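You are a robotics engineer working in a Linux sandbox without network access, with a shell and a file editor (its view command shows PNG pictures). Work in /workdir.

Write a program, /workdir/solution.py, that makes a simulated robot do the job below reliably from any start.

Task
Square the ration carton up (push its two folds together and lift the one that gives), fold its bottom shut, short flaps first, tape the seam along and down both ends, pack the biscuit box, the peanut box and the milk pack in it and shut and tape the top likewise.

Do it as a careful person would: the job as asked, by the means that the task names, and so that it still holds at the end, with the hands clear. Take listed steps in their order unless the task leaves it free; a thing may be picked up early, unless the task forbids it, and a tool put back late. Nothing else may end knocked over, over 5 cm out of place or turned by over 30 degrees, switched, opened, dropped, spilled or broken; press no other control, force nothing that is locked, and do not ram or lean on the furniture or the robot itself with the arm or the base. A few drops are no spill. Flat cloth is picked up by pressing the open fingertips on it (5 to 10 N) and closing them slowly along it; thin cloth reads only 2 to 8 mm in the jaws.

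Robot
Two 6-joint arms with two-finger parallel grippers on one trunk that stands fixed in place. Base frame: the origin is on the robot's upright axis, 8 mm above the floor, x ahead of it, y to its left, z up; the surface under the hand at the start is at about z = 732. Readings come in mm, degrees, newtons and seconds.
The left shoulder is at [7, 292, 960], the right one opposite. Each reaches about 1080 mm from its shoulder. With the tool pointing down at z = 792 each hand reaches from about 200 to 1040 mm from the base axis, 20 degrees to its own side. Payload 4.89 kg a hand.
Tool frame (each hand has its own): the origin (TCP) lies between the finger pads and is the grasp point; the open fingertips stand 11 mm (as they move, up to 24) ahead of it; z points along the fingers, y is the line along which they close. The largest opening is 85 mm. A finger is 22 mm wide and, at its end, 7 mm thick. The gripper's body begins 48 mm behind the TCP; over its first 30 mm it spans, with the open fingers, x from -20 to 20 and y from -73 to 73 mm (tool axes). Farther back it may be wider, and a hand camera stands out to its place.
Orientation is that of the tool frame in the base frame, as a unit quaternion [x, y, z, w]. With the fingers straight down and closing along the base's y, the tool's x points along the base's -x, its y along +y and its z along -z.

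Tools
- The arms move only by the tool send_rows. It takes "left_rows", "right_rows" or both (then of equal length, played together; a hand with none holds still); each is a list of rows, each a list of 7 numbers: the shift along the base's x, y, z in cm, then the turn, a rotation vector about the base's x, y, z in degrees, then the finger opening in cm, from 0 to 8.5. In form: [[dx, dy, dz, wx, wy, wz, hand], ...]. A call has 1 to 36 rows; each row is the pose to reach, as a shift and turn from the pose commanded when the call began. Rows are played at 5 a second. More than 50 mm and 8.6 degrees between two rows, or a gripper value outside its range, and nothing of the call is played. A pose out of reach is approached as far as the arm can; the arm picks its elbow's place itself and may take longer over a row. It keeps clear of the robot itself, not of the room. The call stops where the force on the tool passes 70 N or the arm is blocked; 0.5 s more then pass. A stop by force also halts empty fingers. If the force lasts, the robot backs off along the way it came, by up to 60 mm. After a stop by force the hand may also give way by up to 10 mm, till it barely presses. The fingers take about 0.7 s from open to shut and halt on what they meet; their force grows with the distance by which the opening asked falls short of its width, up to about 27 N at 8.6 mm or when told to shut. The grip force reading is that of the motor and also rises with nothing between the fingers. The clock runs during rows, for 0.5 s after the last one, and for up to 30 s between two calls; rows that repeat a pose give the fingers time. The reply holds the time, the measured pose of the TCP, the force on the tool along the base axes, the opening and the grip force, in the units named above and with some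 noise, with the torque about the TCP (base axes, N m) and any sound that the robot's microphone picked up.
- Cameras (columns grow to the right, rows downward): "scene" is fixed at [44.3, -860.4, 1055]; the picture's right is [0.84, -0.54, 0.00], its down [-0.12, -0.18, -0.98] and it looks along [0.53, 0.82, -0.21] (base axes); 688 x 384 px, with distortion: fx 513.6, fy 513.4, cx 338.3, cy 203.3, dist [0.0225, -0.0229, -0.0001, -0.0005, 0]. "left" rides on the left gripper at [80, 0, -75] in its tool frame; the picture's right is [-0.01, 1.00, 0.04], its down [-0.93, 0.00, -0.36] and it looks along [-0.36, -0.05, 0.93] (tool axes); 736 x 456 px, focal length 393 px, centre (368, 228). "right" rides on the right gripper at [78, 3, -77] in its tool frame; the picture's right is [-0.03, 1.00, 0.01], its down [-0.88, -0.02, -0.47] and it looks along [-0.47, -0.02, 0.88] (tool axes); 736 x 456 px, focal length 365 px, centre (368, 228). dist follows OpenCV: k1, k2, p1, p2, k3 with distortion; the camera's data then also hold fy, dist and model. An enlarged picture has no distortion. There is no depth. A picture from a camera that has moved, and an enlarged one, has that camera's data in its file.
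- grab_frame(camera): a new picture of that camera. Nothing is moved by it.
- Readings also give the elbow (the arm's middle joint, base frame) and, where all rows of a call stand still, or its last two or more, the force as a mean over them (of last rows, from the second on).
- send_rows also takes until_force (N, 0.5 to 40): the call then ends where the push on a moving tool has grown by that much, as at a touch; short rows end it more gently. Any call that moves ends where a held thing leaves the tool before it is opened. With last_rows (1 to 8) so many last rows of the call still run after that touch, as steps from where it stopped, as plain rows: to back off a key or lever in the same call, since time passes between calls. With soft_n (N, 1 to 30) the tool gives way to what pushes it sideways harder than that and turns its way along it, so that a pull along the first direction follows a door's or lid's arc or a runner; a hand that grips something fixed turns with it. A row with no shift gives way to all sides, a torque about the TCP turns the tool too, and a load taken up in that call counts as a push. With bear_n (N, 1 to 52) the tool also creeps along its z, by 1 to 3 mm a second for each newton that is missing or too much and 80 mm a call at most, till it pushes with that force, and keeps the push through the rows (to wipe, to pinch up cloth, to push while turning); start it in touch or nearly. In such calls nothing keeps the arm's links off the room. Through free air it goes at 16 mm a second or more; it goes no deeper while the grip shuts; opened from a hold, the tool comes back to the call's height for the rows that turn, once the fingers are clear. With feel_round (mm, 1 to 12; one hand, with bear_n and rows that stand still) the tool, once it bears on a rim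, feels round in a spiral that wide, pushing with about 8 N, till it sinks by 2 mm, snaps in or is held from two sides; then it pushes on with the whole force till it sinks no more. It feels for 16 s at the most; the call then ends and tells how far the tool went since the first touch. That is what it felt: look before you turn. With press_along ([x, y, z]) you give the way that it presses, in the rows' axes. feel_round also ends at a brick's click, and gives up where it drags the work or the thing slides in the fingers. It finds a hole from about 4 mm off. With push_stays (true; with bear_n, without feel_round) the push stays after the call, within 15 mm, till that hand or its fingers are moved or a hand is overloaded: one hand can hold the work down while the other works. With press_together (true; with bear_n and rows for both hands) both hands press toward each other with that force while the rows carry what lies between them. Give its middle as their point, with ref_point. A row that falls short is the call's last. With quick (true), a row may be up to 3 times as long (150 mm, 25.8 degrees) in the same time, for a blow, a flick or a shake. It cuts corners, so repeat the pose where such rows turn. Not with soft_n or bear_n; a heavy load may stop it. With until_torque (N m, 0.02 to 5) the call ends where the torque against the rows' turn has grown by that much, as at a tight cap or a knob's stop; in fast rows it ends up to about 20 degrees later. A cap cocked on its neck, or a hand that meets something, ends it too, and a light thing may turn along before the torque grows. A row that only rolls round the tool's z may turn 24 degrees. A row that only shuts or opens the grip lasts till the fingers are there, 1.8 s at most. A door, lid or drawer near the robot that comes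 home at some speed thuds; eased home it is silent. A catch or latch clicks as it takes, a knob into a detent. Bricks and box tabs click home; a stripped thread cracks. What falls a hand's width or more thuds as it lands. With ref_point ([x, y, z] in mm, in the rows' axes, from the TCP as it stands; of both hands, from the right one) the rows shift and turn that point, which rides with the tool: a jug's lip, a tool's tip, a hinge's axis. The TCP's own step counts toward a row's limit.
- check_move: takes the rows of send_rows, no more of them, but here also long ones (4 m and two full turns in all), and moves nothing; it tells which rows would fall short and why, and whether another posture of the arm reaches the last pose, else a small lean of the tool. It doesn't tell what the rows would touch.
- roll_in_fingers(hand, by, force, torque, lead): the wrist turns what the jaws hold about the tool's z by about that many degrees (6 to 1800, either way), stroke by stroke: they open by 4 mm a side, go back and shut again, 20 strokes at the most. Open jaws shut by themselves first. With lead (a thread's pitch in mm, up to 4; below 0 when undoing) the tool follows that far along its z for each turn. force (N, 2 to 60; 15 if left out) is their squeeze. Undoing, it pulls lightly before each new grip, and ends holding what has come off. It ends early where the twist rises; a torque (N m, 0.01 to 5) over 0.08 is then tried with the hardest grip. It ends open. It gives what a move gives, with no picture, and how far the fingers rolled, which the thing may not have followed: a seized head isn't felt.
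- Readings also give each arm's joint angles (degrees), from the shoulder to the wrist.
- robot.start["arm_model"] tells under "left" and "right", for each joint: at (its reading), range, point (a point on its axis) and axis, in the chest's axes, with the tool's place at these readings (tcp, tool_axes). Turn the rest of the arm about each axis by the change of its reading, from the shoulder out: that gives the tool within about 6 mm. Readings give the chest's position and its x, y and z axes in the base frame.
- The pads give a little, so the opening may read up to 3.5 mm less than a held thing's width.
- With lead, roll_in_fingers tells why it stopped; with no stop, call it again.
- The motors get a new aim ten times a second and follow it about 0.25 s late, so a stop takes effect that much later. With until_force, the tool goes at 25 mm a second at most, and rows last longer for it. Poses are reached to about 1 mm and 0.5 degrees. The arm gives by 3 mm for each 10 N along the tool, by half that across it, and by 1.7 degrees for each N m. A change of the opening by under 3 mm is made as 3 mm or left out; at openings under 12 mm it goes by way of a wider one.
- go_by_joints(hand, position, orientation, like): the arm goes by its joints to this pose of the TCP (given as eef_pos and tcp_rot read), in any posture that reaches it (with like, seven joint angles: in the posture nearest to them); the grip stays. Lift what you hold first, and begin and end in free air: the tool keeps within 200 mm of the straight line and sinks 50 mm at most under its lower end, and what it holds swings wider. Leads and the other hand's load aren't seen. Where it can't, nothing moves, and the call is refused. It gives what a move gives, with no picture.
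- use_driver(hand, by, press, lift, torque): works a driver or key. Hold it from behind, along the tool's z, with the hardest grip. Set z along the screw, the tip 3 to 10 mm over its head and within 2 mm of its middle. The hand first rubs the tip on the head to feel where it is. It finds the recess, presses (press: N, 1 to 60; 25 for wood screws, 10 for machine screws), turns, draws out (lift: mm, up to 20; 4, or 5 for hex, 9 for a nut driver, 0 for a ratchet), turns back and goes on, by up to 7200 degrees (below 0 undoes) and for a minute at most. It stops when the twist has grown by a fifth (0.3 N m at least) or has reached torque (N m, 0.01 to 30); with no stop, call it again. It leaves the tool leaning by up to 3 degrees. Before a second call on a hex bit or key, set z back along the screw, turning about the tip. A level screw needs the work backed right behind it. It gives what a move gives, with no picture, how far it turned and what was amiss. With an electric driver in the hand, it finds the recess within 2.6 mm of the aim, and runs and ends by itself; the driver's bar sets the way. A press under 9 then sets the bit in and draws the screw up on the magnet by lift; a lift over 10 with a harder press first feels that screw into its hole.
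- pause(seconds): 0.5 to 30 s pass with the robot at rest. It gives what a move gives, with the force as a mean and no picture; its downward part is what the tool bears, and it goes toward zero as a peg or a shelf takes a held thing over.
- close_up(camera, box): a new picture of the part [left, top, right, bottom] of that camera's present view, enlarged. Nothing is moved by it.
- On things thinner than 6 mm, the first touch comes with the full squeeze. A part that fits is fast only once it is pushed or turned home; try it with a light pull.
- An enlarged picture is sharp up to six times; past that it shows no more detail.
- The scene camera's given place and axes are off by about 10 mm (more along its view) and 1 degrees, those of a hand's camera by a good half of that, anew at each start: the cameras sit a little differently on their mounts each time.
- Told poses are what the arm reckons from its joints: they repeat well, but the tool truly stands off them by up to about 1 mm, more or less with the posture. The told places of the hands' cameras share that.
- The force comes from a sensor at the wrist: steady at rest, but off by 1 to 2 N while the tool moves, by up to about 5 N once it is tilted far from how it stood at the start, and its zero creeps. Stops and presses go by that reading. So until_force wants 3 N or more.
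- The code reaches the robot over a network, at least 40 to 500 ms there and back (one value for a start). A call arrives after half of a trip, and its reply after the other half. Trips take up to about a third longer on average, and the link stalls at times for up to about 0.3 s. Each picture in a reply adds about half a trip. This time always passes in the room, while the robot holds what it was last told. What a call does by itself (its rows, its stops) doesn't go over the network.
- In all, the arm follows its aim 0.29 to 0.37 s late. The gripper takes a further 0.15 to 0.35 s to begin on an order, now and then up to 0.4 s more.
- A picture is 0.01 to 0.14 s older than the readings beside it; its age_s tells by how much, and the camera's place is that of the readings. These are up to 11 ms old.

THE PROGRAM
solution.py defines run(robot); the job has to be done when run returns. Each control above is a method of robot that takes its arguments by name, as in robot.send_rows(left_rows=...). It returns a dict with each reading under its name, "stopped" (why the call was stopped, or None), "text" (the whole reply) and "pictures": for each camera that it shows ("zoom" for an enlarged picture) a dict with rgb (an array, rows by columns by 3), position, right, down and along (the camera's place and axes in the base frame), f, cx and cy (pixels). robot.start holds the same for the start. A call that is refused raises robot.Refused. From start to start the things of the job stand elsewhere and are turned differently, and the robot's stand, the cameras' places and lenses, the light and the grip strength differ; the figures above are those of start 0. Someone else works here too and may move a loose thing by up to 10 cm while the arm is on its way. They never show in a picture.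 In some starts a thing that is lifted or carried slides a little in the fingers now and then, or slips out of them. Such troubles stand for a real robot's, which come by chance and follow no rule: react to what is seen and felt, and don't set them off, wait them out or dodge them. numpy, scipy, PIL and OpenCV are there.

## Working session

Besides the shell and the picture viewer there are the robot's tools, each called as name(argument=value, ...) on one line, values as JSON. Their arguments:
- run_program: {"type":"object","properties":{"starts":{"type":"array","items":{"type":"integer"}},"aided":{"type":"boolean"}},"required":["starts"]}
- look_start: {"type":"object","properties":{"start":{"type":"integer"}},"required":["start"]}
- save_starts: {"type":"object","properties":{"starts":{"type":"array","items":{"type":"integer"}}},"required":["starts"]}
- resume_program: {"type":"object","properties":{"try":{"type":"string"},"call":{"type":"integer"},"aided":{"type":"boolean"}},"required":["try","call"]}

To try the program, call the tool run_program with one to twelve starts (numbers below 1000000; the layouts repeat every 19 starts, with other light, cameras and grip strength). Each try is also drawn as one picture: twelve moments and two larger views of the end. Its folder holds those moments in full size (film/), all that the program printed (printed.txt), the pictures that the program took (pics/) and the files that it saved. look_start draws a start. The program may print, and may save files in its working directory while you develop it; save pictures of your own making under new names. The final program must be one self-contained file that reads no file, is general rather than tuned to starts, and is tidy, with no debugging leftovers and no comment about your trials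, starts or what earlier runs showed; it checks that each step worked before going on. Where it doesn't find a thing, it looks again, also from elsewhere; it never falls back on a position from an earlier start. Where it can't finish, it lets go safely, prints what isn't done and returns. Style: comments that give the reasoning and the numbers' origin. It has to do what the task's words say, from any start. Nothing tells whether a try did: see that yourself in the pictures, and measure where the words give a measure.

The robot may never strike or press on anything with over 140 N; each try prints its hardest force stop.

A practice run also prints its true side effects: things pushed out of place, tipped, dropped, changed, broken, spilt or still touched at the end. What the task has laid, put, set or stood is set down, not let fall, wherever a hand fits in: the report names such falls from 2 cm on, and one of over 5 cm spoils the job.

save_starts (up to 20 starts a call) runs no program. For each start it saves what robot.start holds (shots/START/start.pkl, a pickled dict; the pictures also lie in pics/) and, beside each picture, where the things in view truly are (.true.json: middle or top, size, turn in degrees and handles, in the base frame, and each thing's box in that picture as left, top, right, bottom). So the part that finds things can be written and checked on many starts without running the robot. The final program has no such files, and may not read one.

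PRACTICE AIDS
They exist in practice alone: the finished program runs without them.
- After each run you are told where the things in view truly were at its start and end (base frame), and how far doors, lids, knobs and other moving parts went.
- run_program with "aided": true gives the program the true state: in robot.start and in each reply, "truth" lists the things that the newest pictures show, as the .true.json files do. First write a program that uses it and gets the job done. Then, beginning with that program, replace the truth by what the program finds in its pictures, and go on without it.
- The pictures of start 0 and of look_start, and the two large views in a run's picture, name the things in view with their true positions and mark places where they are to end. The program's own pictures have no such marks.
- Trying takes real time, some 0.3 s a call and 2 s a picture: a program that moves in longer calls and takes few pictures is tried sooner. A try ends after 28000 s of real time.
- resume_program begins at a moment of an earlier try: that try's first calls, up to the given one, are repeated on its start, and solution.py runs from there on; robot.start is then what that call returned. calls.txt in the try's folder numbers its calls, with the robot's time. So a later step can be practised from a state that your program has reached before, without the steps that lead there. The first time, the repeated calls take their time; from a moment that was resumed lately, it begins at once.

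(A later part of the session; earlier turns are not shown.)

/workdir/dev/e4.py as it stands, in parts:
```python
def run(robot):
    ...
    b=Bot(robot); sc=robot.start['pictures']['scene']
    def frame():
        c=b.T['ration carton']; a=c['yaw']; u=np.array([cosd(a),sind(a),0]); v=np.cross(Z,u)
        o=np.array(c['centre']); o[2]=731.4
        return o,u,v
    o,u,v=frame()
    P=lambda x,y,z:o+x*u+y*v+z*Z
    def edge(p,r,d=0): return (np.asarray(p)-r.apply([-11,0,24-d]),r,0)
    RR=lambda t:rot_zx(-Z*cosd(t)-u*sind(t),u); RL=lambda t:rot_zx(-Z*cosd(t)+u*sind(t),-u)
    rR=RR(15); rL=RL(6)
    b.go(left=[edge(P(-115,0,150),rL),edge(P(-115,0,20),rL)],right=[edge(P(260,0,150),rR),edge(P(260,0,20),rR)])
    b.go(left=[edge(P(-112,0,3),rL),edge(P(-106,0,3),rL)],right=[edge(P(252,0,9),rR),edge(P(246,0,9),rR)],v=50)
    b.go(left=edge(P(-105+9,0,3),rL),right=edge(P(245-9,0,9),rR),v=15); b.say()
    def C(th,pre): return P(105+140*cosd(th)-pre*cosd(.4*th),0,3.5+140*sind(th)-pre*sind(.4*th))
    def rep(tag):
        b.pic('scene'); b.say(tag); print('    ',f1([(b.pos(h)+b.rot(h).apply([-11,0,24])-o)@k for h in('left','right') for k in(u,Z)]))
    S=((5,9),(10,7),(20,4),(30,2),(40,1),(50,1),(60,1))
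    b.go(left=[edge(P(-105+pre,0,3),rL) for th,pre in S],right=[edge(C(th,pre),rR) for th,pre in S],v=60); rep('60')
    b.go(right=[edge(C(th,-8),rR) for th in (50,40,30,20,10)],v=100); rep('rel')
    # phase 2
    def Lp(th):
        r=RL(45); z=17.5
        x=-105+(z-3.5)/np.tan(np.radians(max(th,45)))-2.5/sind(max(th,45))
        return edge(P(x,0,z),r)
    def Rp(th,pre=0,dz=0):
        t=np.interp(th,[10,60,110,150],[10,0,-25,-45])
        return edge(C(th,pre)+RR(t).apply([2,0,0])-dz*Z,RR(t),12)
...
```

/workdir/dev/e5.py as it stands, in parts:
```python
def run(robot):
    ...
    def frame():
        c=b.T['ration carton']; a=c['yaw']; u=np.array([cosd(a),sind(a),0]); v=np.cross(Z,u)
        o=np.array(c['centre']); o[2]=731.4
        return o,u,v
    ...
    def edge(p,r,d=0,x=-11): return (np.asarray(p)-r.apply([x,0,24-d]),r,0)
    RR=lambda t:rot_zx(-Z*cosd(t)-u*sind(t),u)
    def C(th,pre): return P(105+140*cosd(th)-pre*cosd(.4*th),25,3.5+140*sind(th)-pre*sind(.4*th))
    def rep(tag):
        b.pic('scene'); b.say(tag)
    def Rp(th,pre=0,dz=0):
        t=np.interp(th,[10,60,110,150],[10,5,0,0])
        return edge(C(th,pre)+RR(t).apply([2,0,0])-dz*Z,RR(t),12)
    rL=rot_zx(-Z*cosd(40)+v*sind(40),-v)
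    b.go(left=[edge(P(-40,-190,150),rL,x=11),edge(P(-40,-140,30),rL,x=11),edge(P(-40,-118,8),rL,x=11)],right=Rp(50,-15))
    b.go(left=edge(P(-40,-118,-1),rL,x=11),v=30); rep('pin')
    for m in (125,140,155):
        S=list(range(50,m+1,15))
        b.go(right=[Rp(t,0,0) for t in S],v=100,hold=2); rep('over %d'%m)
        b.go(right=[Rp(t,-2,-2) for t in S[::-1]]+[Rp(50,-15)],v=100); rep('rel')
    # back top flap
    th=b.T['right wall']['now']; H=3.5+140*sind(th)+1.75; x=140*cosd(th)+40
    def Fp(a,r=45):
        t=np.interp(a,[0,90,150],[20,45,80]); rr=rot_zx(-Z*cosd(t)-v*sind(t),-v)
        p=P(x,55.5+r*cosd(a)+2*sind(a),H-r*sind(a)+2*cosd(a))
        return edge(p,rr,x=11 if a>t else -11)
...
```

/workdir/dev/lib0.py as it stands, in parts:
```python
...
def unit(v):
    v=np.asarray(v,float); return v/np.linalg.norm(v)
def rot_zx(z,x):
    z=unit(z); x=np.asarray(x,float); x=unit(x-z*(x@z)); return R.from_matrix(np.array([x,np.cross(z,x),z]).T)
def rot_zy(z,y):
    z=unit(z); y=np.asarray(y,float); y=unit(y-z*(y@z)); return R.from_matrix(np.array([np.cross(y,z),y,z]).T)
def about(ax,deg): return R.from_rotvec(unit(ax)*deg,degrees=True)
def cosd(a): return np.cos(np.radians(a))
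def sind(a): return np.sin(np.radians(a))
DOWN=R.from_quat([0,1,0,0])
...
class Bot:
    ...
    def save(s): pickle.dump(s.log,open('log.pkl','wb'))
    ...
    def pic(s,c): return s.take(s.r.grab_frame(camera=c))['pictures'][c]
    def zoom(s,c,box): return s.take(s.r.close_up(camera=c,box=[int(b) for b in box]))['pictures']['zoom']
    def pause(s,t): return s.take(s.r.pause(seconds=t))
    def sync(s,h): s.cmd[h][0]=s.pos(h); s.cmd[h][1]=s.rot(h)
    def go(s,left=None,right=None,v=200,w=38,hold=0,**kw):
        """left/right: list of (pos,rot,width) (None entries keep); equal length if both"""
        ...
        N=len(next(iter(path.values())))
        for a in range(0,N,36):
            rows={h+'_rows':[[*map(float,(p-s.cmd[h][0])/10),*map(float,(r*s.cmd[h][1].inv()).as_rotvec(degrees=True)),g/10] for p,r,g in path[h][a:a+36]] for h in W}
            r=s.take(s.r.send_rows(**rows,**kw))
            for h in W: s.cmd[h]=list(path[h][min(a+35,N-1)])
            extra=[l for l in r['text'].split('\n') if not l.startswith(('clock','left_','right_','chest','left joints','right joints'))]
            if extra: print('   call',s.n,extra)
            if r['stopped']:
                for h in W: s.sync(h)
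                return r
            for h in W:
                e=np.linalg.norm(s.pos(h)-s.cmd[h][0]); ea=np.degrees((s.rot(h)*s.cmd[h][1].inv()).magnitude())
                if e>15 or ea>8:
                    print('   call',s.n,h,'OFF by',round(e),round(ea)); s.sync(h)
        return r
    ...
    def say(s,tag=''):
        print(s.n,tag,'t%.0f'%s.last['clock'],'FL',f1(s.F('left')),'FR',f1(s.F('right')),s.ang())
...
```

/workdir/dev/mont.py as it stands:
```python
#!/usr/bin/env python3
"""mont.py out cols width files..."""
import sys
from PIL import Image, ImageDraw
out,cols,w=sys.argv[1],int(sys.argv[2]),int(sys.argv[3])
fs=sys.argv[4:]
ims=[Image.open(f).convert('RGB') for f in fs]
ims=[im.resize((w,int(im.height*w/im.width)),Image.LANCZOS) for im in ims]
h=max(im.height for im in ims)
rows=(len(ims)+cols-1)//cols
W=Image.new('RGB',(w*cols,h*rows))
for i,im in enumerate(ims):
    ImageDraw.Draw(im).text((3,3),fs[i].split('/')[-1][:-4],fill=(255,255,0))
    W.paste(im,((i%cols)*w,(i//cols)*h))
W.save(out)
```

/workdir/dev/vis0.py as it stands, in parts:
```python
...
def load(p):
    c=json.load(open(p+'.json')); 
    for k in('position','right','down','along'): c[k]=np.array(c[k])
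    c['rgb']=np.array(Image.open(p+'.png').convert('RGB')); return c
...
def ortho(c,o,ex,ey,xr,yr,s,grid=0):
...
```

resume_program(try="006_start0", call=19, aided=true)

```text
start 0: the program ran to its end; ended at 115 s after 37 calls; force stops 0; side effects: none; picture: runs/007_start0/film.png
truly, at the start (base frame, mm): ration carton middle [402.0, -167.0, 733.0], turned -79.0 degrees; biscuit box middle [342.0, 41.0, 752.0], turned 13.0 degrees; ration carton inside top [353.0, -176.0, 805.0], turned -79.0 degrees; peanut box middle [453.0, 114.0, 749.0], turned 12.0 degrees; milk pack middle [620.0, 25.0, 777.0], turned 42.0 degrees; ration carton left top flap middle [481.0, -116.0, 740.0], turned to 0.0 degrees (shut 90.0, open 0.0); ration carton right wall middle [435.0, -339.0, 736.0], turned to 2.0 degrees (shut 90.0, open 0.0); ration carton back wall middle [429.0, -304.0, 742.0], turned to 178.0 degrees (shut 90.0, open 0.0); ration carton right top flap middle [521.0, -322.0, 736.0], turned to -0.0 degrees (shut 90.0, open 0.0); ration carton back top flap middle [518.0, -287.0, 742.0], turned to 0.0 degrees (shut 90.0, open 0.0); ration carton front top flap middle [492.0, -149.0, 733.0], turned to 0.0 degrees (shut 90.0, open 0.0); ration carton right bottom flap middle [350.0, -355.0, 736.0], turned to -0.0 degrees (shut 90.0, open 0.0); ration carton back bottom flap middle [339.0, -321.0, 742.0], turned to 0.0 degrees (shut 90.0, open 0.0); ration carton left wall middle [396.0, -132.0, 740.0], turned to 2.0 degrees (shut 90.0, open 0.0); red tape gun middle [468.0, -621.0, 760.0], turned 32.0 degrees; leaflet middle [784.0, -217.0, 864.0], turned -95.0 degrees
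truly, at the end (base frame, mm): ration carton middle [343.0, 55.0, 733.0], turned -83.0 degrees; biscuit box middle [307.0, 185.0, 752.0], turned 6.0 degrees; ration carton inside top [294.0, 49.0, 805.0], turned -83.0 degrees; peanut box middle [435.0, 198.0, 749.0], turned 5.0 degrees; milk pack middle [620.0, 25.0, 777.0], turned 42.0 degrees; ration carton back bottom flap middle [267.0, -74.0, 811.0], turned to -1.3 degrees (shut 90.0, open 0.0); ration carton right bottom flap middle [277.0, -120.0, 770.0], turned to -0.0 degrees (shut 90.0, open 0.0); ration carton front bottom flap middle [253.0, 44.0, 733.0], turned to 0.0 degrees (shut 90.0, open 0.0); ration carton right top flap middle [450.0, -98.0, 770.0], turned to -0.2 degrees (shut 90.0, open 0.0); ration carton back wall middle [358.0, -63.0, 811.0], turned to 148.3 degrees (shut 90.0, open 0.0); ration carton left bottom flap middle [251.0, 91.0, 774.0], turned to 0.1 degrees (shut 90.0, open 0.0); ration carton right wall middle [363.0, -109.0, 770.0], turned to 31.7 degrees (shut 90.0, open 0.0); ration carton back top flap middle [448.0, -52.0, 810.0], turned to 1.5 degrees (shut 90.0, open 0.0); ration carton left wall middle [338.0, 101.0, 774.0], turned to 31.7 degrees (shut 90.0, open 0.0); ration carton front top flap middle [434.0, 66.0, 734.0], turned to 1.1 degrees (shut 90.0, open 0.0); ration carton left top flap middle [424.0, 112.0, 773.0], turned to 0.6 degrees (shut 90.0, open 0.0)
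truly, parts that move: ration carton left top flap turns from 90 (shut) to 0 (open) degrees: 0 at the start, 0 to 0.6 on the way, 0.6 at the end; ration carton right wall turns from 90 (shut) to 0 (open) degrees: 2 at the start, 2 to 111.1 on the way, 31.7 at the end; ration carton back wall turns from 90 (shut) to 0 (open) degrees: 178 at the start, 68.9 to 178 on the way, 148.3 at the end; ration carton right top flap turns from 90 (shut) to 0 (open) degrees: -0 at the start, -0.3 to -0 on the way, -0.2 at the end; ration carton back top flap turns from 90 (shut) to 0 (open) degrees: 0 at the start, 0 to 2.1 on the way, 1.5 at the end; ration carton front top flap turns from 90 (shut) to 0 (open) degrees: 0 at the start, 0 to 1.1 on the way, 1.1 at the end; ration carton right bottom flap turns from 90 (shut) to 0 (open) degrees: -0 at the start, -0 to -0 on the way, -0 at the end; ration carton back bottom flap turns from 90 (shut) to 0 (open) degrees: 0 at the start, -1.7 to 0 on the way, -1.3 at the end
   call 2 ["left hand out of reach, approached as far as the arm can: row 16 (row 16: the arm would meet the robot's body; short by 7.0 mm and 0.0 degrees)"]
   call 2 left OFF by 37 0
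   call 3 ["left hand out of reach, approached as far as the arm can: row 1 (row 1: the arm would meet the robot's body; short by 6.0 mm and 0.0 degrees)"]
   call 3 left OFF by 45 0
4 pin t57 FL [-0.7, 0.4, 0.4] FR [-0.5, -0.3, 0.6] W 53 B(l,r,f,b) 0 0 0 0 T 0 0 0 0 C [381, -54, 733] y-79.0 t0
6 over 125 t60 FL [-0.5, 0.3, 0.3] FR [0.8, -1.3, -0.1] W 89 B(l,r,f,b) 0 0 0 0 T 0 0 0 0 C [363, 26, 733] y-77.0 t0
8 rel t64 FL [-0.9, 0.2, 0.7] FR [-0.3, 0.1, -0.2] W 53 B(l,r,f,b) 0 0 0 0 T 0 0 0 0 C [362, 27, 733] y-77.0 t0
10 over 140 t68 FL [-0.8, 0.2, 0.4] FR [0.4, -0.3, 1.0] W 32 B(l,r,f,b) 0 0 0 0 T 0 0 0 0 C [361, 32, 733] y-77.0 t0
12 rel t72 FL [-0.5, 0.2, 0.5] FR [0.1, 0.7, 0.3] W 33 B(l,r,f,b) 0 0 0 0 T 0 0 0 0 C [361, 32, 733] y-77.0 t0
14 over 155 t76 FL [-0.7, 0.0, -0.4] FR [0.6, 0.0, 1.4] W 18 B(l,r,f,b) 0 0 0 -1 T 0 0 0 0 C [361, 36, 734] y-78.0 t1
16 rel t80 FL [-0.7, 0.6, 0.2] FR [-0.2, 0.6, 0.3] W 29 B(l,r,f,b) 0 0 0 -1 T 0 0 0 0 C [362, 35, 733] y-78.0 t0
19 flap 30 t86 FL [-0.7, 0.3, 0.4] FR [0.1, 1.7, -0.7] W 29 B(l,r,f,b) 0 0 0 -1 T 0? 0 0 0 C [362, 35, 733] y-78.0 t0
21 rel t88 FL [-0.6, 0.1, 0.7] FR [0.3, 1.5, -0.3] W 29 B(l,r,f,b) 0 0 0 -1 T 0 0 0 0 C [362, 35, 733] y-78.0 t0
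23 flap 60 t91 FL [-0.8, 0.1, 0.2] FR [0.9, 2.2, -0.5] W 29 B(l,r,f,b) 0 0 0 -1 T 0 0 0 1 C [359, 38, 733] y-78.0 t0
25 rel t93 FL [-1.0, -0.2, 0.3] FR [0.1, 1.2, -0.7] W 29 B(l,r,f,b) 0 0 0 -1 T 0 0 0 1 C [359, 38, 733] y-78.0 t0
27 flap 90 t96 FL [-1.0, 0.0, 0.1] FR [1.1, 2.4, 0.2] W 25 B(l,r,f,b) 0 0 0 -1 T 0 0 0 2 C [350, 46, 735] y-81.0 t1
29 rel t99 FL [-1.1, 0.1, 0.2] FR [0.6, 1.5, -0.6] W 29 B(l,r,f,b) 0 0 0 -1 T 0 0 0 1 C [350, 45, 733] y-80.0 t0
31 flap 120 t102 FL [-2.0, -0.2, -0.4] FR [1.7, 1.9, -0.1] W 29 B(l,r,f,b) 0? 0 0 -1 T 0 0 1 2 C [343, 59, 741] y-84.0 t4
33 rel t106 FL [-1.0, 0.3, 0.3] FR [0.0, 1.3, -1.2] W 31 B(l,r,f,b) 0 0 0 -1 T 0 0 1 1 C [343, 55, 733] y-83.0 t0
35 flap 150 t110 FL [-0.7, -0.5, -0.2] FR [0.7, 3.3, -1.3] W 31 B(l,r,f,b) 0 0 0 -1 T 0 0 1 1 C [343, 55, 733] y-83.0 t0
37 rel t115 FL [-0.7, -0.3, 0.2] FR [0.2, 0.7, -0.5] W 31 B(l,r,f,b) 0 0 0 -1 T 0 0 1 1 C [343, 55, 733] y-83.0 t0
real 78.4928708076477
```

```bash
cd /workdir && cat > dev/e6.py <<'EOF'
def run(robot):
    b=Bot(robot)
    # right camera looks along +y at the left hand
    def look(h,cam,dirn):
        c=robot.start['pictures'][h]; r0=R.from_quat(robot.start[h+'_tcp_rot']); off=r0.inv().apply(c['position']-robot.start[h+'_eef_pos'])
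        rc=R.from_matrix(np.array([r0.inv().apply(c[k]) for k in('right','down','along')]).T)
        want=rot_zy(dirn,Z); r=want*rc.inv()
        return (np.array(cam)-r.apply(off),r,85)
    b.go(left=([560,100,950],DOWN,85),right=look('right',[560,-400,1040],[0,1,0]))
    b.zoom('right',[168,80,568,330])
    b.go(left=([560,100,950],about(Z,90)*DOWN,85)); b.zoom('right',[168,80,568,330])
    b.go(left=(None,None,45),hold=4); b.zoom('right',[168,80,568,330])
    b.go(left=(None,None,0),hold=4); b.zoom('right',[168,80,568,330]); b.pic('right')
    b.go(left=([560,300,1100],DOWN,0))
    b.go(right=look('right',[600,-250,1150],[-1,0.45,-0.5])); b.pic('right')
    b.go(right=look('right',[500,-250,1200],[-1,0.6,-0.1])); b.pic('right')
    b.save()
EOF
cat dev/lib0.py dev/e6.py > solution.py
```

```text
(no output)
```

run_program(starts=[5])

```text
start 5: the program ran to its end; ended at 19 s after 14 calls; force stops 0; side effects: none; picture: runs/008_start5/film.png
truly, at the start (base frame, mm): ration carton middle [781.0, -180.0, 746.0], turned -98.0 degrees; biscuit box middle [741.0, 51.0, 766.0], turned 26.0 degrees; ration carton inside top [732.0, -173.0, 818.0], turned -98.0 degrees; peanut box middle [741.0, 138.0, 762.0], turned 30.0 degrees; milk pack middle [588.0, 161.0, 792.0], turned -180.0 degrees; ration carton back bottom flap middle [671.0, -306.0, 755.0], turned to 0.0 degrees (shut 90.0, open 0.0); ration carton right bottom flap middle [670.0, -341.0, 748.0], turned to -0.0 degrees (shut 90.0, open 0.0); ration carton left bottom flap middle [699.0, -133.0, 752.0], turned to 0.0 degrees (shut 90.0, open 0.0); ration carton back wall middle [761.0, -319.0, 755.0], turned to 178.0 degrees (shut 90.0, open 0.0); ration carton front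 bottom flap middle [690.0, -167.0, 746.0], turned to 0.0 degrees (shut 90.0, open 0.0)
truly, at the end (base frame, mm): ration carton middle [781.0, -180.0, 746.0], turned -98.0 degrees; biscuit box middle [741.0, 51.0, 766.0], turned 26.0 degrees; ration carton inside top [732.0, -173.0, 818.0], turned -98.0 degrees; peanut box middle [741.0, 138.0, 762.0], turned 30.0 degrees; milk pack middle [588.0, 161.0, 792.0], turned -180.0 degrees
truly, parts that move: ration carton back bottom flap turns from 90 (shut) to 0 (open) degrees: 0 at the start, 0 to 0 on the way, 0 at the end; ration carton right bottom flap turns from 90 (shut) to 0 (open) degrees: -0 at the start, -0 to -0 on the way, -0 at the end; ration carton left bottom flap turns from 90 (shut) to 0 (open) degrees: 0 at the start, 0 to 0 on the way, 0 at the end; ration carton back wall turns from 90 (shut) to 0 (open) degrees: 178 at the start, 178 to 178 on the way, 178 at the end; ration carton front bottom flap turns from 90 (shut) to 0 (open) degrees: 0 at the start, 0 to 0 on the way, 0 at the end; ration carton left wall turns from 90 (shut) to 0 (open) degrees: 2 at the start, 2 to 2 on the way, 2 at the end; ration carton back top flap turns from 90 (shut) to 0 (open) degrees: 0 at the start, 0 to 0 on the way, 0 at the end
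```

```bash
cd /workdir/dev; ls ../runs/008_start5/pics/*.png; python3 - <<'EOF'
from vis0 import *
import glob
fs=sorted(glob.glob('../runs/008_start5/pics/*zoom.png'))
ims=[ortho(load(f[:-4]),np.array([560,100,950.]),np.array([1.,0,0]),np.array([0,0,1.]),(-130,90) if i==0 else (-90,90),(-30,230),2,20) for i,f in enumerate(fs)]
Image.fromarray(np.hstack(ims)).save('m.png')
EOF
./mont.py m2.png 3 560 $(ls ../runs/008_start5/pics/*right.png | tail -3)
```

```text
../runs/008_start5/pics/000_left.png
../runs/008_start5/pics/000_right.png
../runs/008_start5/pics/000_scene.png
../runs/008_start5/pics/002_zoom.png
../runs/008_start5/pics/005_zoom.png
../runs/008_start5/pics/007_zoom.png
../runs/008_start5/pics/010_zoom.png
../runs/008_start5/pics/011_right.png
../runs/008_start5/pics/015_right.png
../runs/008_start5/pics/017_right.png
```

View /workdir/dev/m.png

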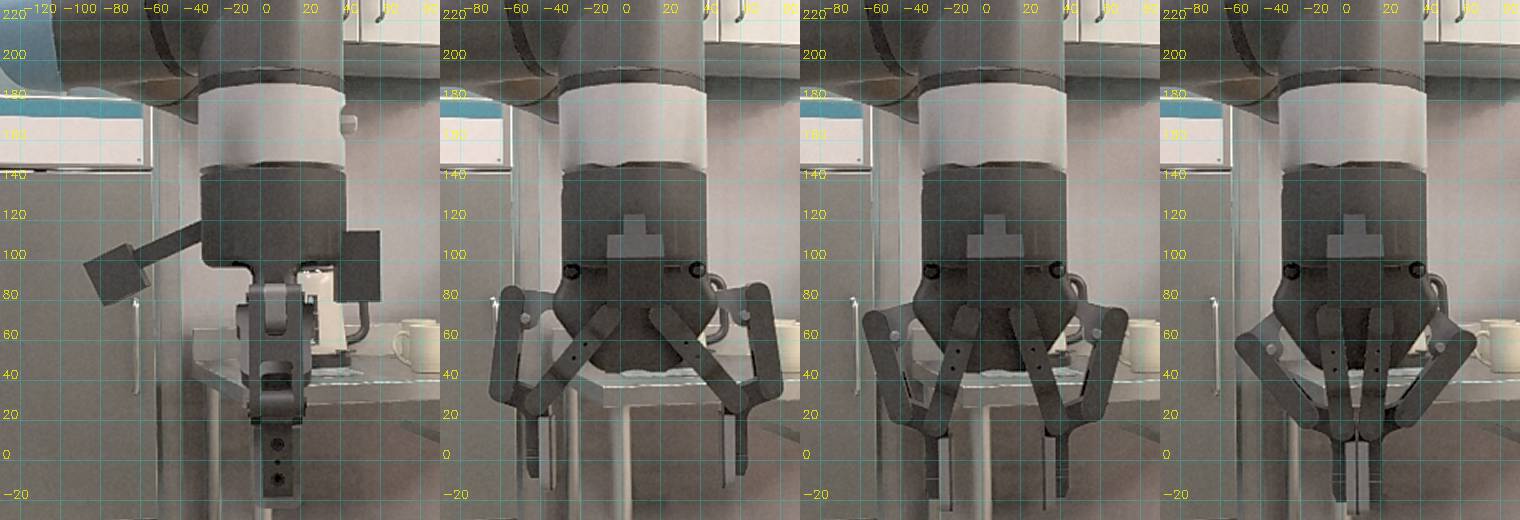

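View /workdir/dev/m2.png

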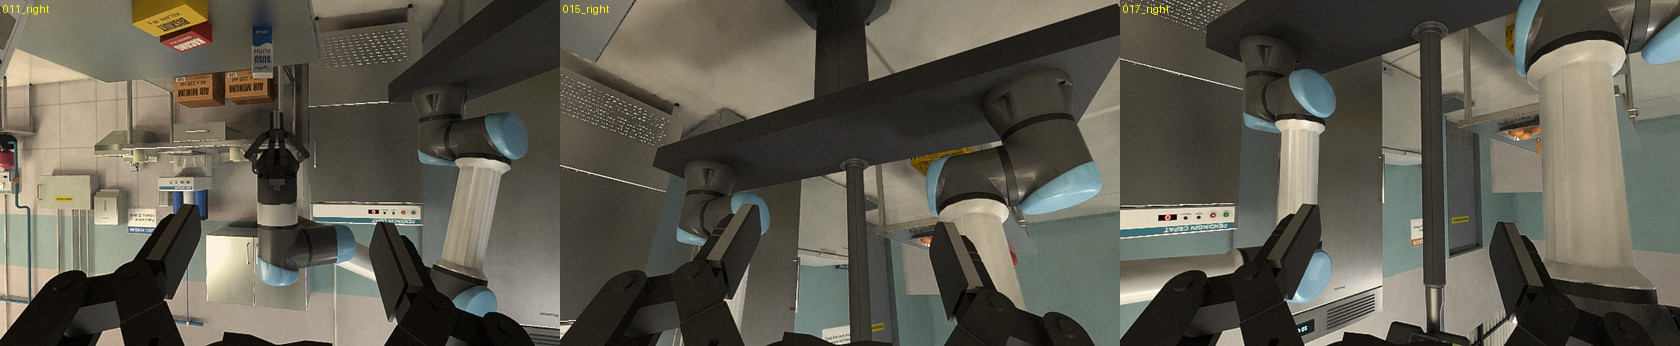

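```bash
cd /workdir
python3 - <<'EOF'
s=open('dev/e5.py').read()
s=s.replace("o[2]=731.4","o[2]=c['foot_top_z'][0]+0.3")
s=s.replace("    rL=rot_zx(-Z*cosd(40)+v*sind(40),-v)\n","""    RL=lambda t:rot_zx(-Z*cosd(t)+u*sind(t),-u)
    rR=RR(15); rL=RL(6)
    b.go(left=[edge(P(-115,0,150),rL),edge(P(-115,0,20),rL)],right=[edge(P(260,0,150),rR),edge(P(260,0,20),rR)])
    b.go(left=[edge(P(-112,0,3),rL),edge(P(-106,0,3),rL)],right=[edge(P(252,0,9),rR),edge(P(246,0,9),rR)],v=50)
    b.go(left=edge(P(-105+9,0,3),rL),right=edge(P(245-9,0,9),rR),v=15); b.say()
    S=((5,9),(10,7),(20,4),(30,2),(40,1),(50,1),(60,1),(75,1))
    b.go(left=[edge(P(-105+pre,0,3),rL) for th,pre in S],right=[edge(C(th,pre),rR) for th,pre in S],v=60); rep('75')
    b.go(right=[edge(C(th,-8),rR) for th in (60,50,40,30,20,10)],v=100); rep('rel')
    b.go(left=edge(P(-125,0,150),rL))
    rL=rot_zx(-Z*cosd(40)+v*sind(40),-v)
""").replace("pre*cosd(.4*th),25,","pre*cosd(.4*th),0,").replace("right=Rp(50,-15))","right=Rp(20,-15))").replace("range(50,m+1,15)","range(20,m+1,15)")
open('dev/e7.py','w').write(s)
EOF
cat dev/lib0.py dev/e7.py > solution.py
```

```text
(no output)
```

run_program(starts=[9], aided=true)

```text
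start 9: the program ran to its end; ended at 81 s after 45 calls; force stops 8, the hardest at 96 N; side effects: wj carton left bottom is still touched; wj carton back top is still touched; picture: runs/009_start9/film.png
truly, at the start (base frame, mm): ration carton middle [664.0, -227.0, 739.0], turned -91.0 degrees; biscuit box middle [840.0, 89.0, 756.0], turned -165.0 degrees; ration carton inside top [614.0, -226.0, 811.0], turned -91.0 degrees; peanut box middle [834.0, 228.0, 754.0], turned 133.0 degrees; milk pack middle [739.0, 8.0, 788.0], turned -100.0 degrees; ration carton back bottom flap middle [570.0, -365.0, 748.0], turned to 0.0 degrees (shut 90.0, open 0.0); ration carton right bottom flap middle [573.0, -400.0, 742.0], turned to -0.0 degrees (shut 90.0, open 0.0); ration carton back wall middle [661.0, -367.0, 748.0], turned to 178.0 degrees (shut 90.0, open 0.0); ration carton right wall middle [661.0, -402.0, 742.0], turned to 2.0 degrees (shut 90.0, open 0.0); red tape gun middle [660.0, -577.0, 766.0], turned -25.0 degrees; ration carton right top flap middle [748.0, -403.0, 742.0], turned to -0.0 degrees (shut 90.0, open 0.0); ration carton back top flap middle [753.0, -368.0, 748.0], turned to 0.0 degrees (shut 90.0, open 0.0); ration carton front bottom flap middle [572.0, -225.0, 739.0], turned to 0.0 degrees (shut 90.0, open 0.0); ration carton left bottom flap middle [577.0, -190.0, 746.0], turned to 0.0 degrees (shut 90.0, open 0.0); ration carton left wall middle [664.0, -192.0, 746.0], turned to 2.0 degrees (shut 90.0, open 0.0); ration carton front top flap middle [755.0, -229.0, 739.0], turned to 0.0 degrees (shut 90.0, open 0.0)
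truly, at the end (base frame, mm): ration carton middle [678.0, -229.0, 743.0], turned -102.0 degrees; biscuit box middle [840.0, 89.0, 756.0], turned -165.0 degrees; ration carton inside top [629.0, -220.0, 815.0], turned -102.0 degrees; peanut box middle [834.0, 228.0, 754.0], turned 133.0 degrees; milk pack middle [739.0, 8.0, 788.0], turned -100.0 degrees; ration carton right top flap middle [726.0, -418.0, 739.0], turned to 0.0 degrees (shut 90.0, open 0.0); ration carton back top flap middle [738.0, -385.0, 746.0], turned to 0.5 degrees (shut 90.0, open 0.0); ration carton front bottom flap middle [589.0, -209.0, 743.0], turned to -0.1 degrees (shut 90.0, open 0.0); ration carton left bottom flap middle [600.0, -176.0, 750.0], turned to 0.4 degrees (shut 90.0, open 0.0); ration carton right wall middle [641.0, -400.0, 739.0], turned to 2.0 degrees (shut 90.0, open 0.0); ration carton back wall middle [648.0, -366.0, 747.0], turned to 178.0 degrees (shut 90.0, open 0.0); ration carton left wall middle [686.0, -195.0, 750.0], turned to 2.0 degrees (shut 90.0, open 0.0); ration carton back bottom flap middle [559.0, -346.0, 747.0], turned to 0.0 degrees (shut 90.0, open 0.0); ration carton front top flap middle [768.0, -248.0, 744.0], turned to 1.1 degrees (shut 90.0, open 0.0); red tape gun middle [660.0, -577.0, 766.0], turned -25.0 degrees; ration carton right bottom flap middle [555.0, -381.0, 739.0], turned to -0.0 degrees (shut 90.0, open 0.0)
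truly, parts that move: ration carton back bottom flap turns from 90 (shut) to 0 (open) degrees: 0 at the start, 0 to 0 on the way, 0 at the end; ration carton right bottom flap turns from 90 (shut) to 0 (open) degrees: -0 at the start, -0 to -0 on the way, -0 at the end; ration carton back wall turns from 90 (shut) to 0 (open) degrees: 178 at the start, 105.1 to 178 on the way, 178 at the end; ration carton right wall turns from 90 (shut) to 0 (open) degrees: 2 at the start, 2 to 74.9 on the way, 2 at the end; ration carton right top flap turns from 90 (shut) to 0 (open) degrees: -0 at the start, -0 to 0.9 on the way, 0 at the end; ration carton back top flap turns from 90 (shut) to 0 (open) degrees: 0 at the start, -0.5 to 0.5 on the way, 0.5 at the end; ration carton front bottom flap turns from 90 (shut) to 0 (open) degrees: 0 at the start, -0.2 to 0 on the way, -0.1 at the end; ration carton left bottom flap turns from 90 (shut) to 0 (open) degrees: 0 at the start, 0 to 0.9 on the way, 0.4 at the end
one']
31 flap 60 t65 FL [-0.1, 0.3, 0.0] FR [-3.2, 0.8, 8.7] W 2 B(l,r,f,b) 0 0 0 0 T 0? 0 1 0 C [700, -235, 744] y-94.0 t2
   call 32 ['stops so far: 3, the hardest at 81 N', 'stopped in row 5 (right hand): the force on the tool passed its limit at 81 N (the readings are from after the stop); the commanded pose is now the measured one']
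33 rel t67 FL [-0.8, 0.2, -0.2] FR [-2.0, 0.6, 7.4] W 2 B(l,r,f,b) 0 0 0 0 T 0? 0 0 0 C [700, -235, 743] y-94.0 t2
   call 34 ['stops so far: 4, the hardest at 81 N', 'stopped in row 8 (right hand): the force on the tool passed its limit at 77 N (the readings are from after the stop); the commanded pose is now the measured one']
35 flap 90 t69 FL [-0.8, 0.4, 0.6] FR [-2.8, -0.2, 8.3] W 2 B(l,r,f,b) 0 0 0 0 T 0 0? 1 0 C [704, -238, 744] y-92.0 t2
   call 36 ['stops so far: 5, the hardest at 96 N', 'stopped in row 4 (right hand): the force on the tool passed its limit at 96 N (the readings are from after the stop); the commanded pose is now the measured one']
37 rel t71 FL [-0.7, 0.0, 0.6] FR [-2.8, 0.0, 7.3] W 2 B(l,r,f,b) 0 0 0 0 T 0 0? 1 0 C [694, -238, 743] y-92.0 t2
   call 38 ['stops so far: 6, the hardest at 96 N', 'stopped in row 9 (right hand): the force on the tool passed its limit at 84 N (the readings are from after the stop); the commanded pose is now the measured one']
39 flap 120 t74 FL [-0.6, 0.3, -0.3] FR [-3.4, 0.4, 9.5] W 2 B(l,r,f,b) 0 0 0 0 T 0 0? 1 0 C [695, -243, 744] y-89.0 t2
   call 40 ['stops so far: 7, the hardest at 96 N', 'stopped in row 4 (right hand): the force on the tool passed its limit at 90 N (the readings are from after the stop); the commanded pose is now the measured one']
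41 rel t75 FL [-1.0, 0.9, -0.3] FR [-3.4, -1.7, 7.7] W 2 B(l,r,f,b) 0 0 0 0 T 0? 0 1 0 C [686, -237, 743] y-94.0 t2
   call 42 ['stops so far: 8, the hardest at 96 N', 'stopped in row 10 (right hand): the force on the tool passed its limit at 80 N (the readings are from after the stop); the commanded pose is now the measured one']
43 flap 150 t78 FL [-0.8, 0.5, 0.1] FR [-2.4, 0.4, 7.6] W 2 B(l,r,f,b) 0 0 0 0 T 0 0? 1 0 C [691, -241, 744] y-91.0 t2
   call 44 ['right hand out of reach, approached as far as the arm can: row 5 (row 5: joint 3 at its end (1 is at the shoulder); short by 12.0 mm and 8.0 degrees)', 'stops so far: 8, the hardest at 96 N']
   call 44 right OFF by 30 37
45 rel t80 FL [-2.9, 3.1, -0.1] FR [24.2, -4.4, 52.7] W 2 B(l,r,f,b) 0 0 0 0 T 0? 0 1 0 C [678, -229, 743] y-102.0 t2
real 95.26291990280151
```

```bash
cd /workdir; head -16 runs/009_start9/printed.txt | cut -c1-200; dev/mont.py dev/m.png 2 560 $(ls runs/009_start9/pics/*scene.png | sed -n '4,7p')
```

```text
4  t7 FL [-1.4, 23.6, 3.4] FR [-0.5, -23.4, 0.3] W 2 B(l,r,f,b) 0 0 0 0 T 0 0 0 0? C [665, -227, 739] y-91.0 t0
6 75 t12 FL [0.2, 6.3, 1.0] FR [-0.2, -7.4, 0.4] W 74 B(l,r,f,b) 0 0 0 0 T 0 0 0 0 C [664, -228, 740] y-91.0 t0
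8 rel t16 FL [-0.1, 0.3, 0.5] FR [0.0, -0.4, -0.1] W 27 B(l,r,f,b) 0 0 0 0 T 0 0? 0 0 C [663, -230, 739] y-91.0 t0
12 pin t23 FL [-1.0, 0.5, 2.1] FR [0.2, -0.6, -0.4] W 4 B(l,r,f,b) 0 0 0 0 T 0 0 0? 0 C [682, -232, 739] y-94.0 t0
14 over 125 t28 FL [-0.9, 0.4, 1.1] FR [0.1, -0.7, -0.4] W 4 B(l,r,f,b) 0 0 0 0 T 0 0 0 0 C [682, -232, 739] y-95.0 t0
16 rel t32 FL [-1.0, 0.4, 0.7] FR [0.2, -0.8, -0.4] W 5 B(l,r,f,b) 0 0 0 0 T 0 0 0? 0 C [683, -232, 739] y-95.0 t0
18 over 140 t38 FL [-1.0, 0.5, 0.9] FR [0.1, -0.6, 0.1] W 7 B(l,r,f,b) 0 0 0 0 T 0 0 0 0 C [683, -233, 739] y-95.0 t0
20 rel t43 FL [-0.8, 0.3, 0.7] FR [0.2, -0.6, -0.7] W 7 B(l,r,f,b) 0 0 0 0 T 0 0 0? 0 C [683, -233, 739] y-95.0 t0
22 over 155 t49 FL [-1.2, 0.5, 0.8] FR [0.4, -0.5, -0.2] W 7 B(l,r,f,b) 0 0 0 0 T 0 0 0 0 C [683, -233, 739] y-95.0 t0
24 rel t55 FL [-1.1, 0.5, 0.6] FR [0.0, -0.6, -0.5] W 7 B(l,r,f,b) 0 0 0 0 T 0 0 0? 0 C [683, -233, 739] y-95.0 t0
   call 26 right OFF by 18 1
27 flap 30 t61 FL [-1.4, 0.2, 0.4] FR [-15.9, -1.7, 43.1] W 2 B(l,r,f,b) 0 0 0 0 T 0? 0 0 0 C [692, -234, 743] y-94.0 t2
   call 28 ['stops so far: 1, the hardest at 78 N', 'stopped in row 3 (right hand): the force on the tool passed its limit at 78 N (the readings are from after the stop); the commanded pose is now the
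29 rel t63 FL [-0.5, 0.1, 0.3] FR [-1.0, -1.0, 7.6] W 2 B(l,r,f,b) 0 0 0 0 T 0? 0 0 0 C [695, -234, 743] y-94.0 t2
   call 30 ['stops so far: 2, the hardest at 78 N', 'stopped in row 8 (right hand): the force on the tool passed its limit at 78 N (the readings are from after the stop); the commanded pose is now the
31 flap 60 t65 FL [-0.1, 0.3, 0.0] FR [-3.2, 0.8, 8.7] W 2 B(l,r,f,b) 0 0 0 0 T 0? 0 1 0 C [700, -235, 744] y-94.0 t2
```

View /workdir/dev/m.png

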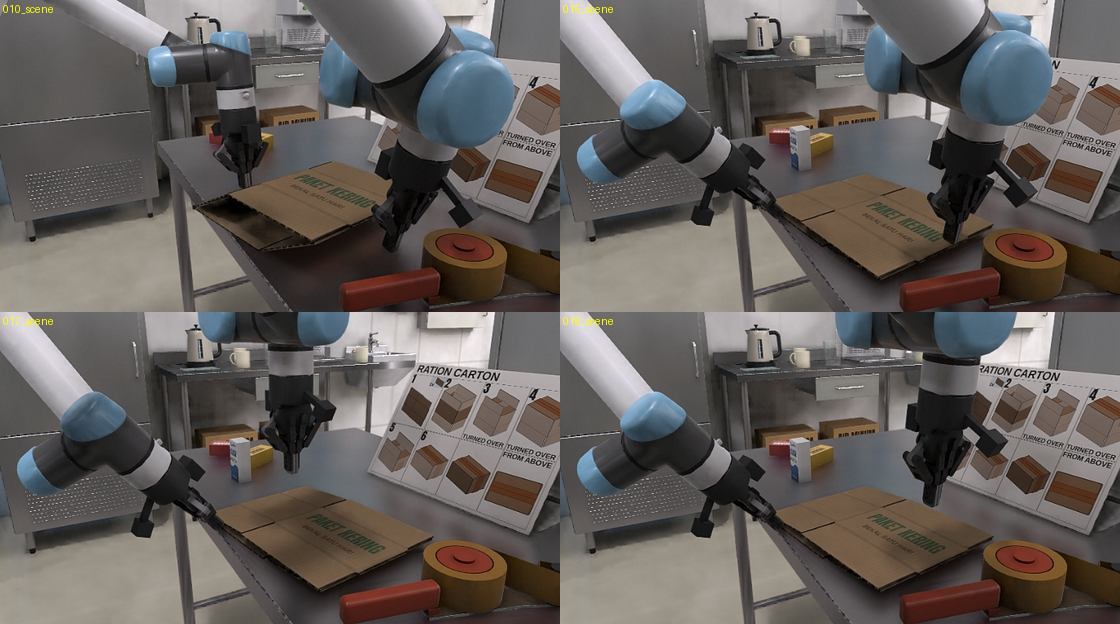

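```bash
cd /workdir && python3 - <<'EOF'
s=open('dev/lib0.py').read()
s=s.replace("""                for h in W: s.sync(h)
                return r""","""                for h in W: s.sync(h)
                if 'until_force' not in kw: raise Abort()
                return r""").replace("round(e),round(ea)); s.sync(h)","round(e),round(ea)); raise Abort()")
s+='''
class Abort(Exception): pass
def run(robot):
    t0=time.time(); b=Bot(robot)
    try: main(b)
    except Abort: print('ABORT'); b.pic('scene'); b.say()
    b.save(); print('real',round(time.time()-t0))
'''
open('dev/lib0.py','w').write(s)
EOF
cat > dev/e8.py <<'EOF'
def main(b):
    c=b.T['ration carton']; a=c['yaw']; u=np.array([cosd(a),sind(a),0]); v=np.cross(Z,u)
    o=np.array(c['centre']); o[2]=c['foot_top_z'][0]+0.3
    P=lambda x,y,z:o+x*u+y*v+z*Z
    def edge(p,r): return (np.asarray(p)-r.apply([-11,0,24]),r,0)
    RR=lambda t:rot_zx(-Z*cosd(t)-u*sind(t),u); RL=lambda t:rot_zx(-Z*cosd(t)+u*sind(t),-u)
    def rep(tag): b.pic('scene'); b.say(tag)
    rR=RR(15); rL=RL(6)
    b.go(left=[edge(P(-115,0,150),rL),edge(P(-115,0,20),rL)],right=[edge(P(260,0,150),rR),edge(P(260,0,20),rR)])
    b.go(left=[edge(P(-112,0,3),rL),edge(P(-106,0,3),rL)],right=[edge(P(252,0,9),rR),edge(P(246,0,9),rR)],v=50)
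    b.go(left=edge(P(-105+9,0,3),rL),right=edge(P(245-9,0,9),rR),v=15); b.say()
    def both(th,pre=None):
        if pre is None: pre=np.interp(th,[5,10,20,30,50,90],[9,7,4,2,0,-1])
        tl=np.interp(th,[45,85],[6,32]); be=max(np.degrees((22*sind(tl)-2.3)/210),th-88)
        B=P(105,0,3.3); A=B+210*(-u*cosd(be)+Z*sind(be)); C=B+140*(u*cosd(th-be)+Z*sind(th-be)); d=unit(C-A)
        return edge(A+pre*d,RL(tl)),edge(C-pre*d,RR(np.interp(th,[45,85],[15,30])))
    def do(S,**k):
        W=[both(t) for t in S]; b.go(left=[w[0] for w in W],right=[w[1] for w in W],**k)
    do((5,10,20,30,40,50,60,70,80,90),v=80); rep('90')
    for m in (125,140,150):
        do(range(95,m+1,5),v=100,hold=1); rep('over %d'%m)
        do(range(m,49,-5),v=100); rep('rel')
        if b.T['right wall']['now']>85: break
        do(range(50,91,5),v=100)
EOF
cat dev/lib0.py dev/e8.py > solution.py
```

```text
(no output)
```

run_program(starts=[9], aided=true)

```text
start 9: the program ran to its end; ended at 36 s after 17 calls; force stops 1, the hardest at 73 N; side effects: wj carton back is still touched; wj carton left is still touched; picture: runs/010_start9/film.png
truly, at the start (base frame, mm): ration carton middle [664.0, -227.0, 739.0], turned -91.0 degrees; biscuit box middle [840.0, 89.0, 756.0], turned -165.0 degrees; ration carton inside top [614.0, -226.0, 811.0], turned -91.0 degrees; peanut box middle [834.0, 228.0, 754.0], turned 133.0 degrees; milk pack middle [739.0, 8.0, 788.0], turned -100.0 degrees; ration carton back bottom flap middle [570.0, -365.0, 748.0], turned to 0.0 degrees (shut 90.0, open 0.0); ration carton right bottom flap middle [573.0, -400.0, 742.0], turned to -0.0 degrees (shut 90.0, open 0.0); ration carton back wall middle [661.0, -367.0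, 748.0], turned to 178.0 degrees (shut 90.0, open 0.0); ration carton right wall middle [661.0, -402.0, 742.0], turned to 2.0 degrees (shut 90.0, open 0.0); red tape gun middle [660.0, -577.0, 766.0], turned -25.0 degrees; ration carton right top flap middle [748.0, -403.0, 742.0], turned to -0.0 degrees (shut 90.0, open 0.0); ration carton back top flap middle [753.0, -368.0, 748.0], turned to 0.0 degrees (shut 90.0, open 0.0); ration carton front bottom flap middle [572.0, -225.0, 739.0], turned to 0.0 degrees (shut 90.0, open 0.0); ration carton left bottom flap middle [577.0, -190.0, 746.0], turned to 0.0 degrees (shut 90.0, open 0.0); ration carton left wall middle [664.0, -192.0, 746.0], turned to 2.0 degrees (shut 90.0, open 0.0); ration carton front top flap middle [755.0, -229.0, 739.0], turned to 0.0 degrees (shut 90.0, open 0.0)
truly, at the end (base frame, mm): ration carton middle [667.0, -296.0, 803.0], turned -94.0 degrees; biscuit box middle [840.0, 89.0, 756.0], turned -165.0 degrees; ration carton inside top [615.0, -336.0, 860.0], turned -94.0 degrees; peanut box middle [834.0, 228.0, 754.0], turned 133.0 degrees; milk pack middle [739.0, 8.0, 788.0], turned -100.0 degrees; ration carton left wall middle [673.0, -203.0, 938.0], turned to 135.0 degrees (shut 90.0, open 0.0); ration carton right wall middle [662.0, -372.0, 810.0], turned to 135.0 degrees (shut 90.0, open 0.0); ration carton left bottom flap middle [586.0, -197.0, 938.0], turned to 0.0 degrees (shut 90.0, open 0.0); ration carton left top flap middle [760.0, -209.0, 938.0], turned to 0.0 degrees (shut 90.0, open 0.0); ration carton back wall middle [668.0, -280.0, 945.0], turned to 45.0 degrees (shut 90.0, open 0.0); ration carton right top flap middle [749.0, -378.0, 810.0], turned to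 -0.0 degrees (shut 90.0, open 0.0); ration carton right bottom flap middle [575.0, -367.0, 810.0], turned to -0.0 degrees (shut 90.0, open 0.0); ration carton back bottom flap middle [577.0, -274.0, 945.0], turned to 0.0 degrees (shut 90.0, open 0.0); ration carton back top flap middle [759.0, -286.0, 945.0], turned to 0.0 degrees (shut 90.0, open 0.0); ration carton front top flap middle [758.0, -301.0, 803.0], turned to 0.0 degrees (shut 90.0, open 0.0); ration carton front bottom flap middle [576.0, -290.0, 803.0], turned to 0.0 degrees (shut 90.0, open 0.0)
truly, parts that move: ration carton back bottom flap turns from 90 (shut) to 0 (open) degrees: 0 at the start, 0 to 0 on the way, 0 at the end; ration carton right bottom flap turns from 90 (shut) to 0 (open) degrees: -0 at the start, -0 to -0 on the way, -0 at the end; ration carton back wall turns from 90 (shut) to 0 (open) degrees: 178 at the start, 45 to 178 on the way, 45 at the end; ration carton right wall turns from 90 (shut) to 0 (open) degrees: 2 at the start, 2 to 135 on the way, 135 at the end; ration carton right top flap turns from 90 (shut) to 0 (open) degrees: -0 at the start, -0 to -0 on the way, -0 at the end; ration carton back top flap turns from 90 (shut) to 0 (open) degrees: 0 at the start, 0 to 0 on the way, 0 at the end; ration carton front bottom flap turns from 90 (shut) to 0 (open) degrees: 0 at the start, 0 to 0 on the way, 0 at the end; ration carton left bottom flap turns from 90 (shut) to 0 (open) degrees: 0 at the start, 0 to 0 on the way, 0 at the end
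3  t7 FL [-0.5, 22.8, 3.0] FR [-0.7, -23.3, 0.2] W 2 B(l,r,f,b) 0 0 0 0? T 0 0 0 0 C [665, -227, 739] y-91.0 t0
5 90 t12 FL [-0.2, 2.1, 0.1] FR [-0.2, -3.3, 3.0] W 89 B(l,r,f,b) 0 0 0 0 T 0 0 0 0 C [664, -227, 745] y-91.0 t3
7 over 125 t14 FL [0.3, 3.6, 0.9] FR [-0.5, -3.0, -0.1] W 124 B(l,r,f,b) 0 0 0 0 T 0 0 0 0 C [663, -246, 803] y-91.0 t38
9 rel t18 FL [0.1, 2.7, 0.6] FR [-0.7, -3.1, 3.1] W 49 B(l,r,f,b) 0 0 0 0 T 0 0 0 0 C [663, -228, 739] y-91.0 t0
12 over 140 t24 FL [0.7, 21.0, 3.4] FR [-0.8, -20.8, -4.7] W 135 B(l,r,f,b) 0 0 0 0 T 0 0 0 0 C [664, -260, 822] y-91.0 t53
14 rel t29 FL [0.0, 0.7, 0.2] FR [0.2, -0.3, -0.4] W 77 B(l,r,f,b) 0 0 0 0? T 0 0 0 0 C [664, -231, 739] y-91.0 t0
   call 16 ['stops so far: 1, the hardest at 73 N', 'stopped in row 13 (right hand): the force on the tool passed its limit at 73 N (the readings are from after the stop); the commanded pose is now the measured one']
ABORT
17  t36 FL [1.0, 5.8, 1.0] FR [-0.1, -4.7, -0.5] W 135 B(l,r,f,b) 0 0 0 0 T 0 0 0 0 C [667, -295, 803] y-94.0 t38
real 53
```

```bash
cd /workdir
cat > dev/e9.py <<'EOF'
def main(b):
    c=b.T['ration carton']; a=c['yaw']; u=np.array([cosd(a),sind(a),0]); v=np.cross(Z,u)
    o=np.array(c['centre']); o[2]=c['foot_top_z'][0]+0.3
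    P=lambda x,y,z:o+x*u+y*v+z*Z
    def edge(p,r,w=0): return (np.asarray(p)-r.apply([-11,0,24 if w==0 else 11]),r,w)
    RR=lambda t:rot_zx(-Z*cosd(t)-u*sind(t),u); RL=lambda t:rot_zx(-Z*cosd(t)+u*sind(t),-u)
    def rep(tag): b.pic('scene'); b.say(tag)
    def run2(W,**k): b.go(left=[w[0] for w in W],right=[w[1] for w in W],**k)
    rR=RR(15); rL=RL(6)
    b.go(left=[edge(P(-115,0,150),rL),edge(P(-115,0,20),rL)],right=[edge(P(260,0,150),rR),edge(P(260,0,20),rR)])
    b.go(left=[edge(P(-112,0,3),rL),edge(P(-106,0,3),rL)],right=[edge(P(252,0,9),rR),edge(P(246,0,9),rR)],v=50)
    b.go(left=edge(P(-105+9,0,3),rL),right=edge(P(245-9,0,9),rR),v=15); b.say()
    def both(th,pre=None):
        if pre is None: pre=np.interp(th,[5,10,20,30,50,90],[9,7,4,2,0,-1])
        tl=np.interp(th,[55,88],[6,27]); be=max(np.degrees((22*sind(tl)-2.3)/210),th-88)
        B=P(105,0,3.3); A=B+210*(-u*cosd(be)+Z*sind(be)); C=B+140*(u*cosd(th-be)+Z*sind(th-be)); d=unit(C-A)
        return edge(A+pre*d,RL(tl)),edge(C-pre*d,RR(np.interp(th,[45,85],[15,30])))
    run2([both(t) for t in (5,10,20,30,40,50,60,70,80,90,100,110,120,130,135)],v=80,hold=2); b.say('135')
    b.pause(10)
    run2([both(t) for t in (125,115,105,95,88)]+[(edge(P(-118,0,12),RL(27)),edge(P(125,0,150),RR(30))),(edge(P(-135,0,30),RL(30)),edge(P(165,0,150),RR(30)))],v=80); rep('rel')
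    def sq(ang,gap,h):
        r=about(u,-ang); n0=about(u,45); c=P(0,0,h)
        return edge(c-u*(108.5+gap),r*n0*RL(35),85),edge(c+u*(108.5+gap),r*n0*RR(35),85)
    run2([sq(0,50,73.5)]); run2([sq(0,-4,73.5)],v=60); rep('squeeze')
    run2([sq(0,-4,120),sq(20,-4,150),sq(45,-4,160),sq(70,-4,160),sq(90,-4,140)],v=150); rep('turned')
    run2([sq(90,-4,126.5)],v=40); b.say('down')
    run2([sq(90,5,126.5),sq(90,30,126.5)],v=60); rep('stand')
    def sf(al,r=55):
        t=np.interp(al,[0,90],[15,15]); x=106.75-r*sind(al)+1.75*cosd(al); z=178+r*cosd(al)+1.75*sind(al)
        z+=max(0,22*sind(al+t-90))
        return edge(P(-x,0,z),RL(t)),edge(P(x,0,z),RR(t))
    run2([sq(70,40,200),sf(-20)])
    for m in (90,110,130):
        run2([sf(a) for a in range(0,m+1,10)],v=60,hold=2,**({} if m==90 else dict(until_force=12))); rep('sf %d'%m)
        run2([sf(a) for a in range(min(m,100),-1,-20)],v=100); rep('rel')
EOF
cat dev/lib0.py dev/e9.py > solution.py
```

```text
(no output)
```

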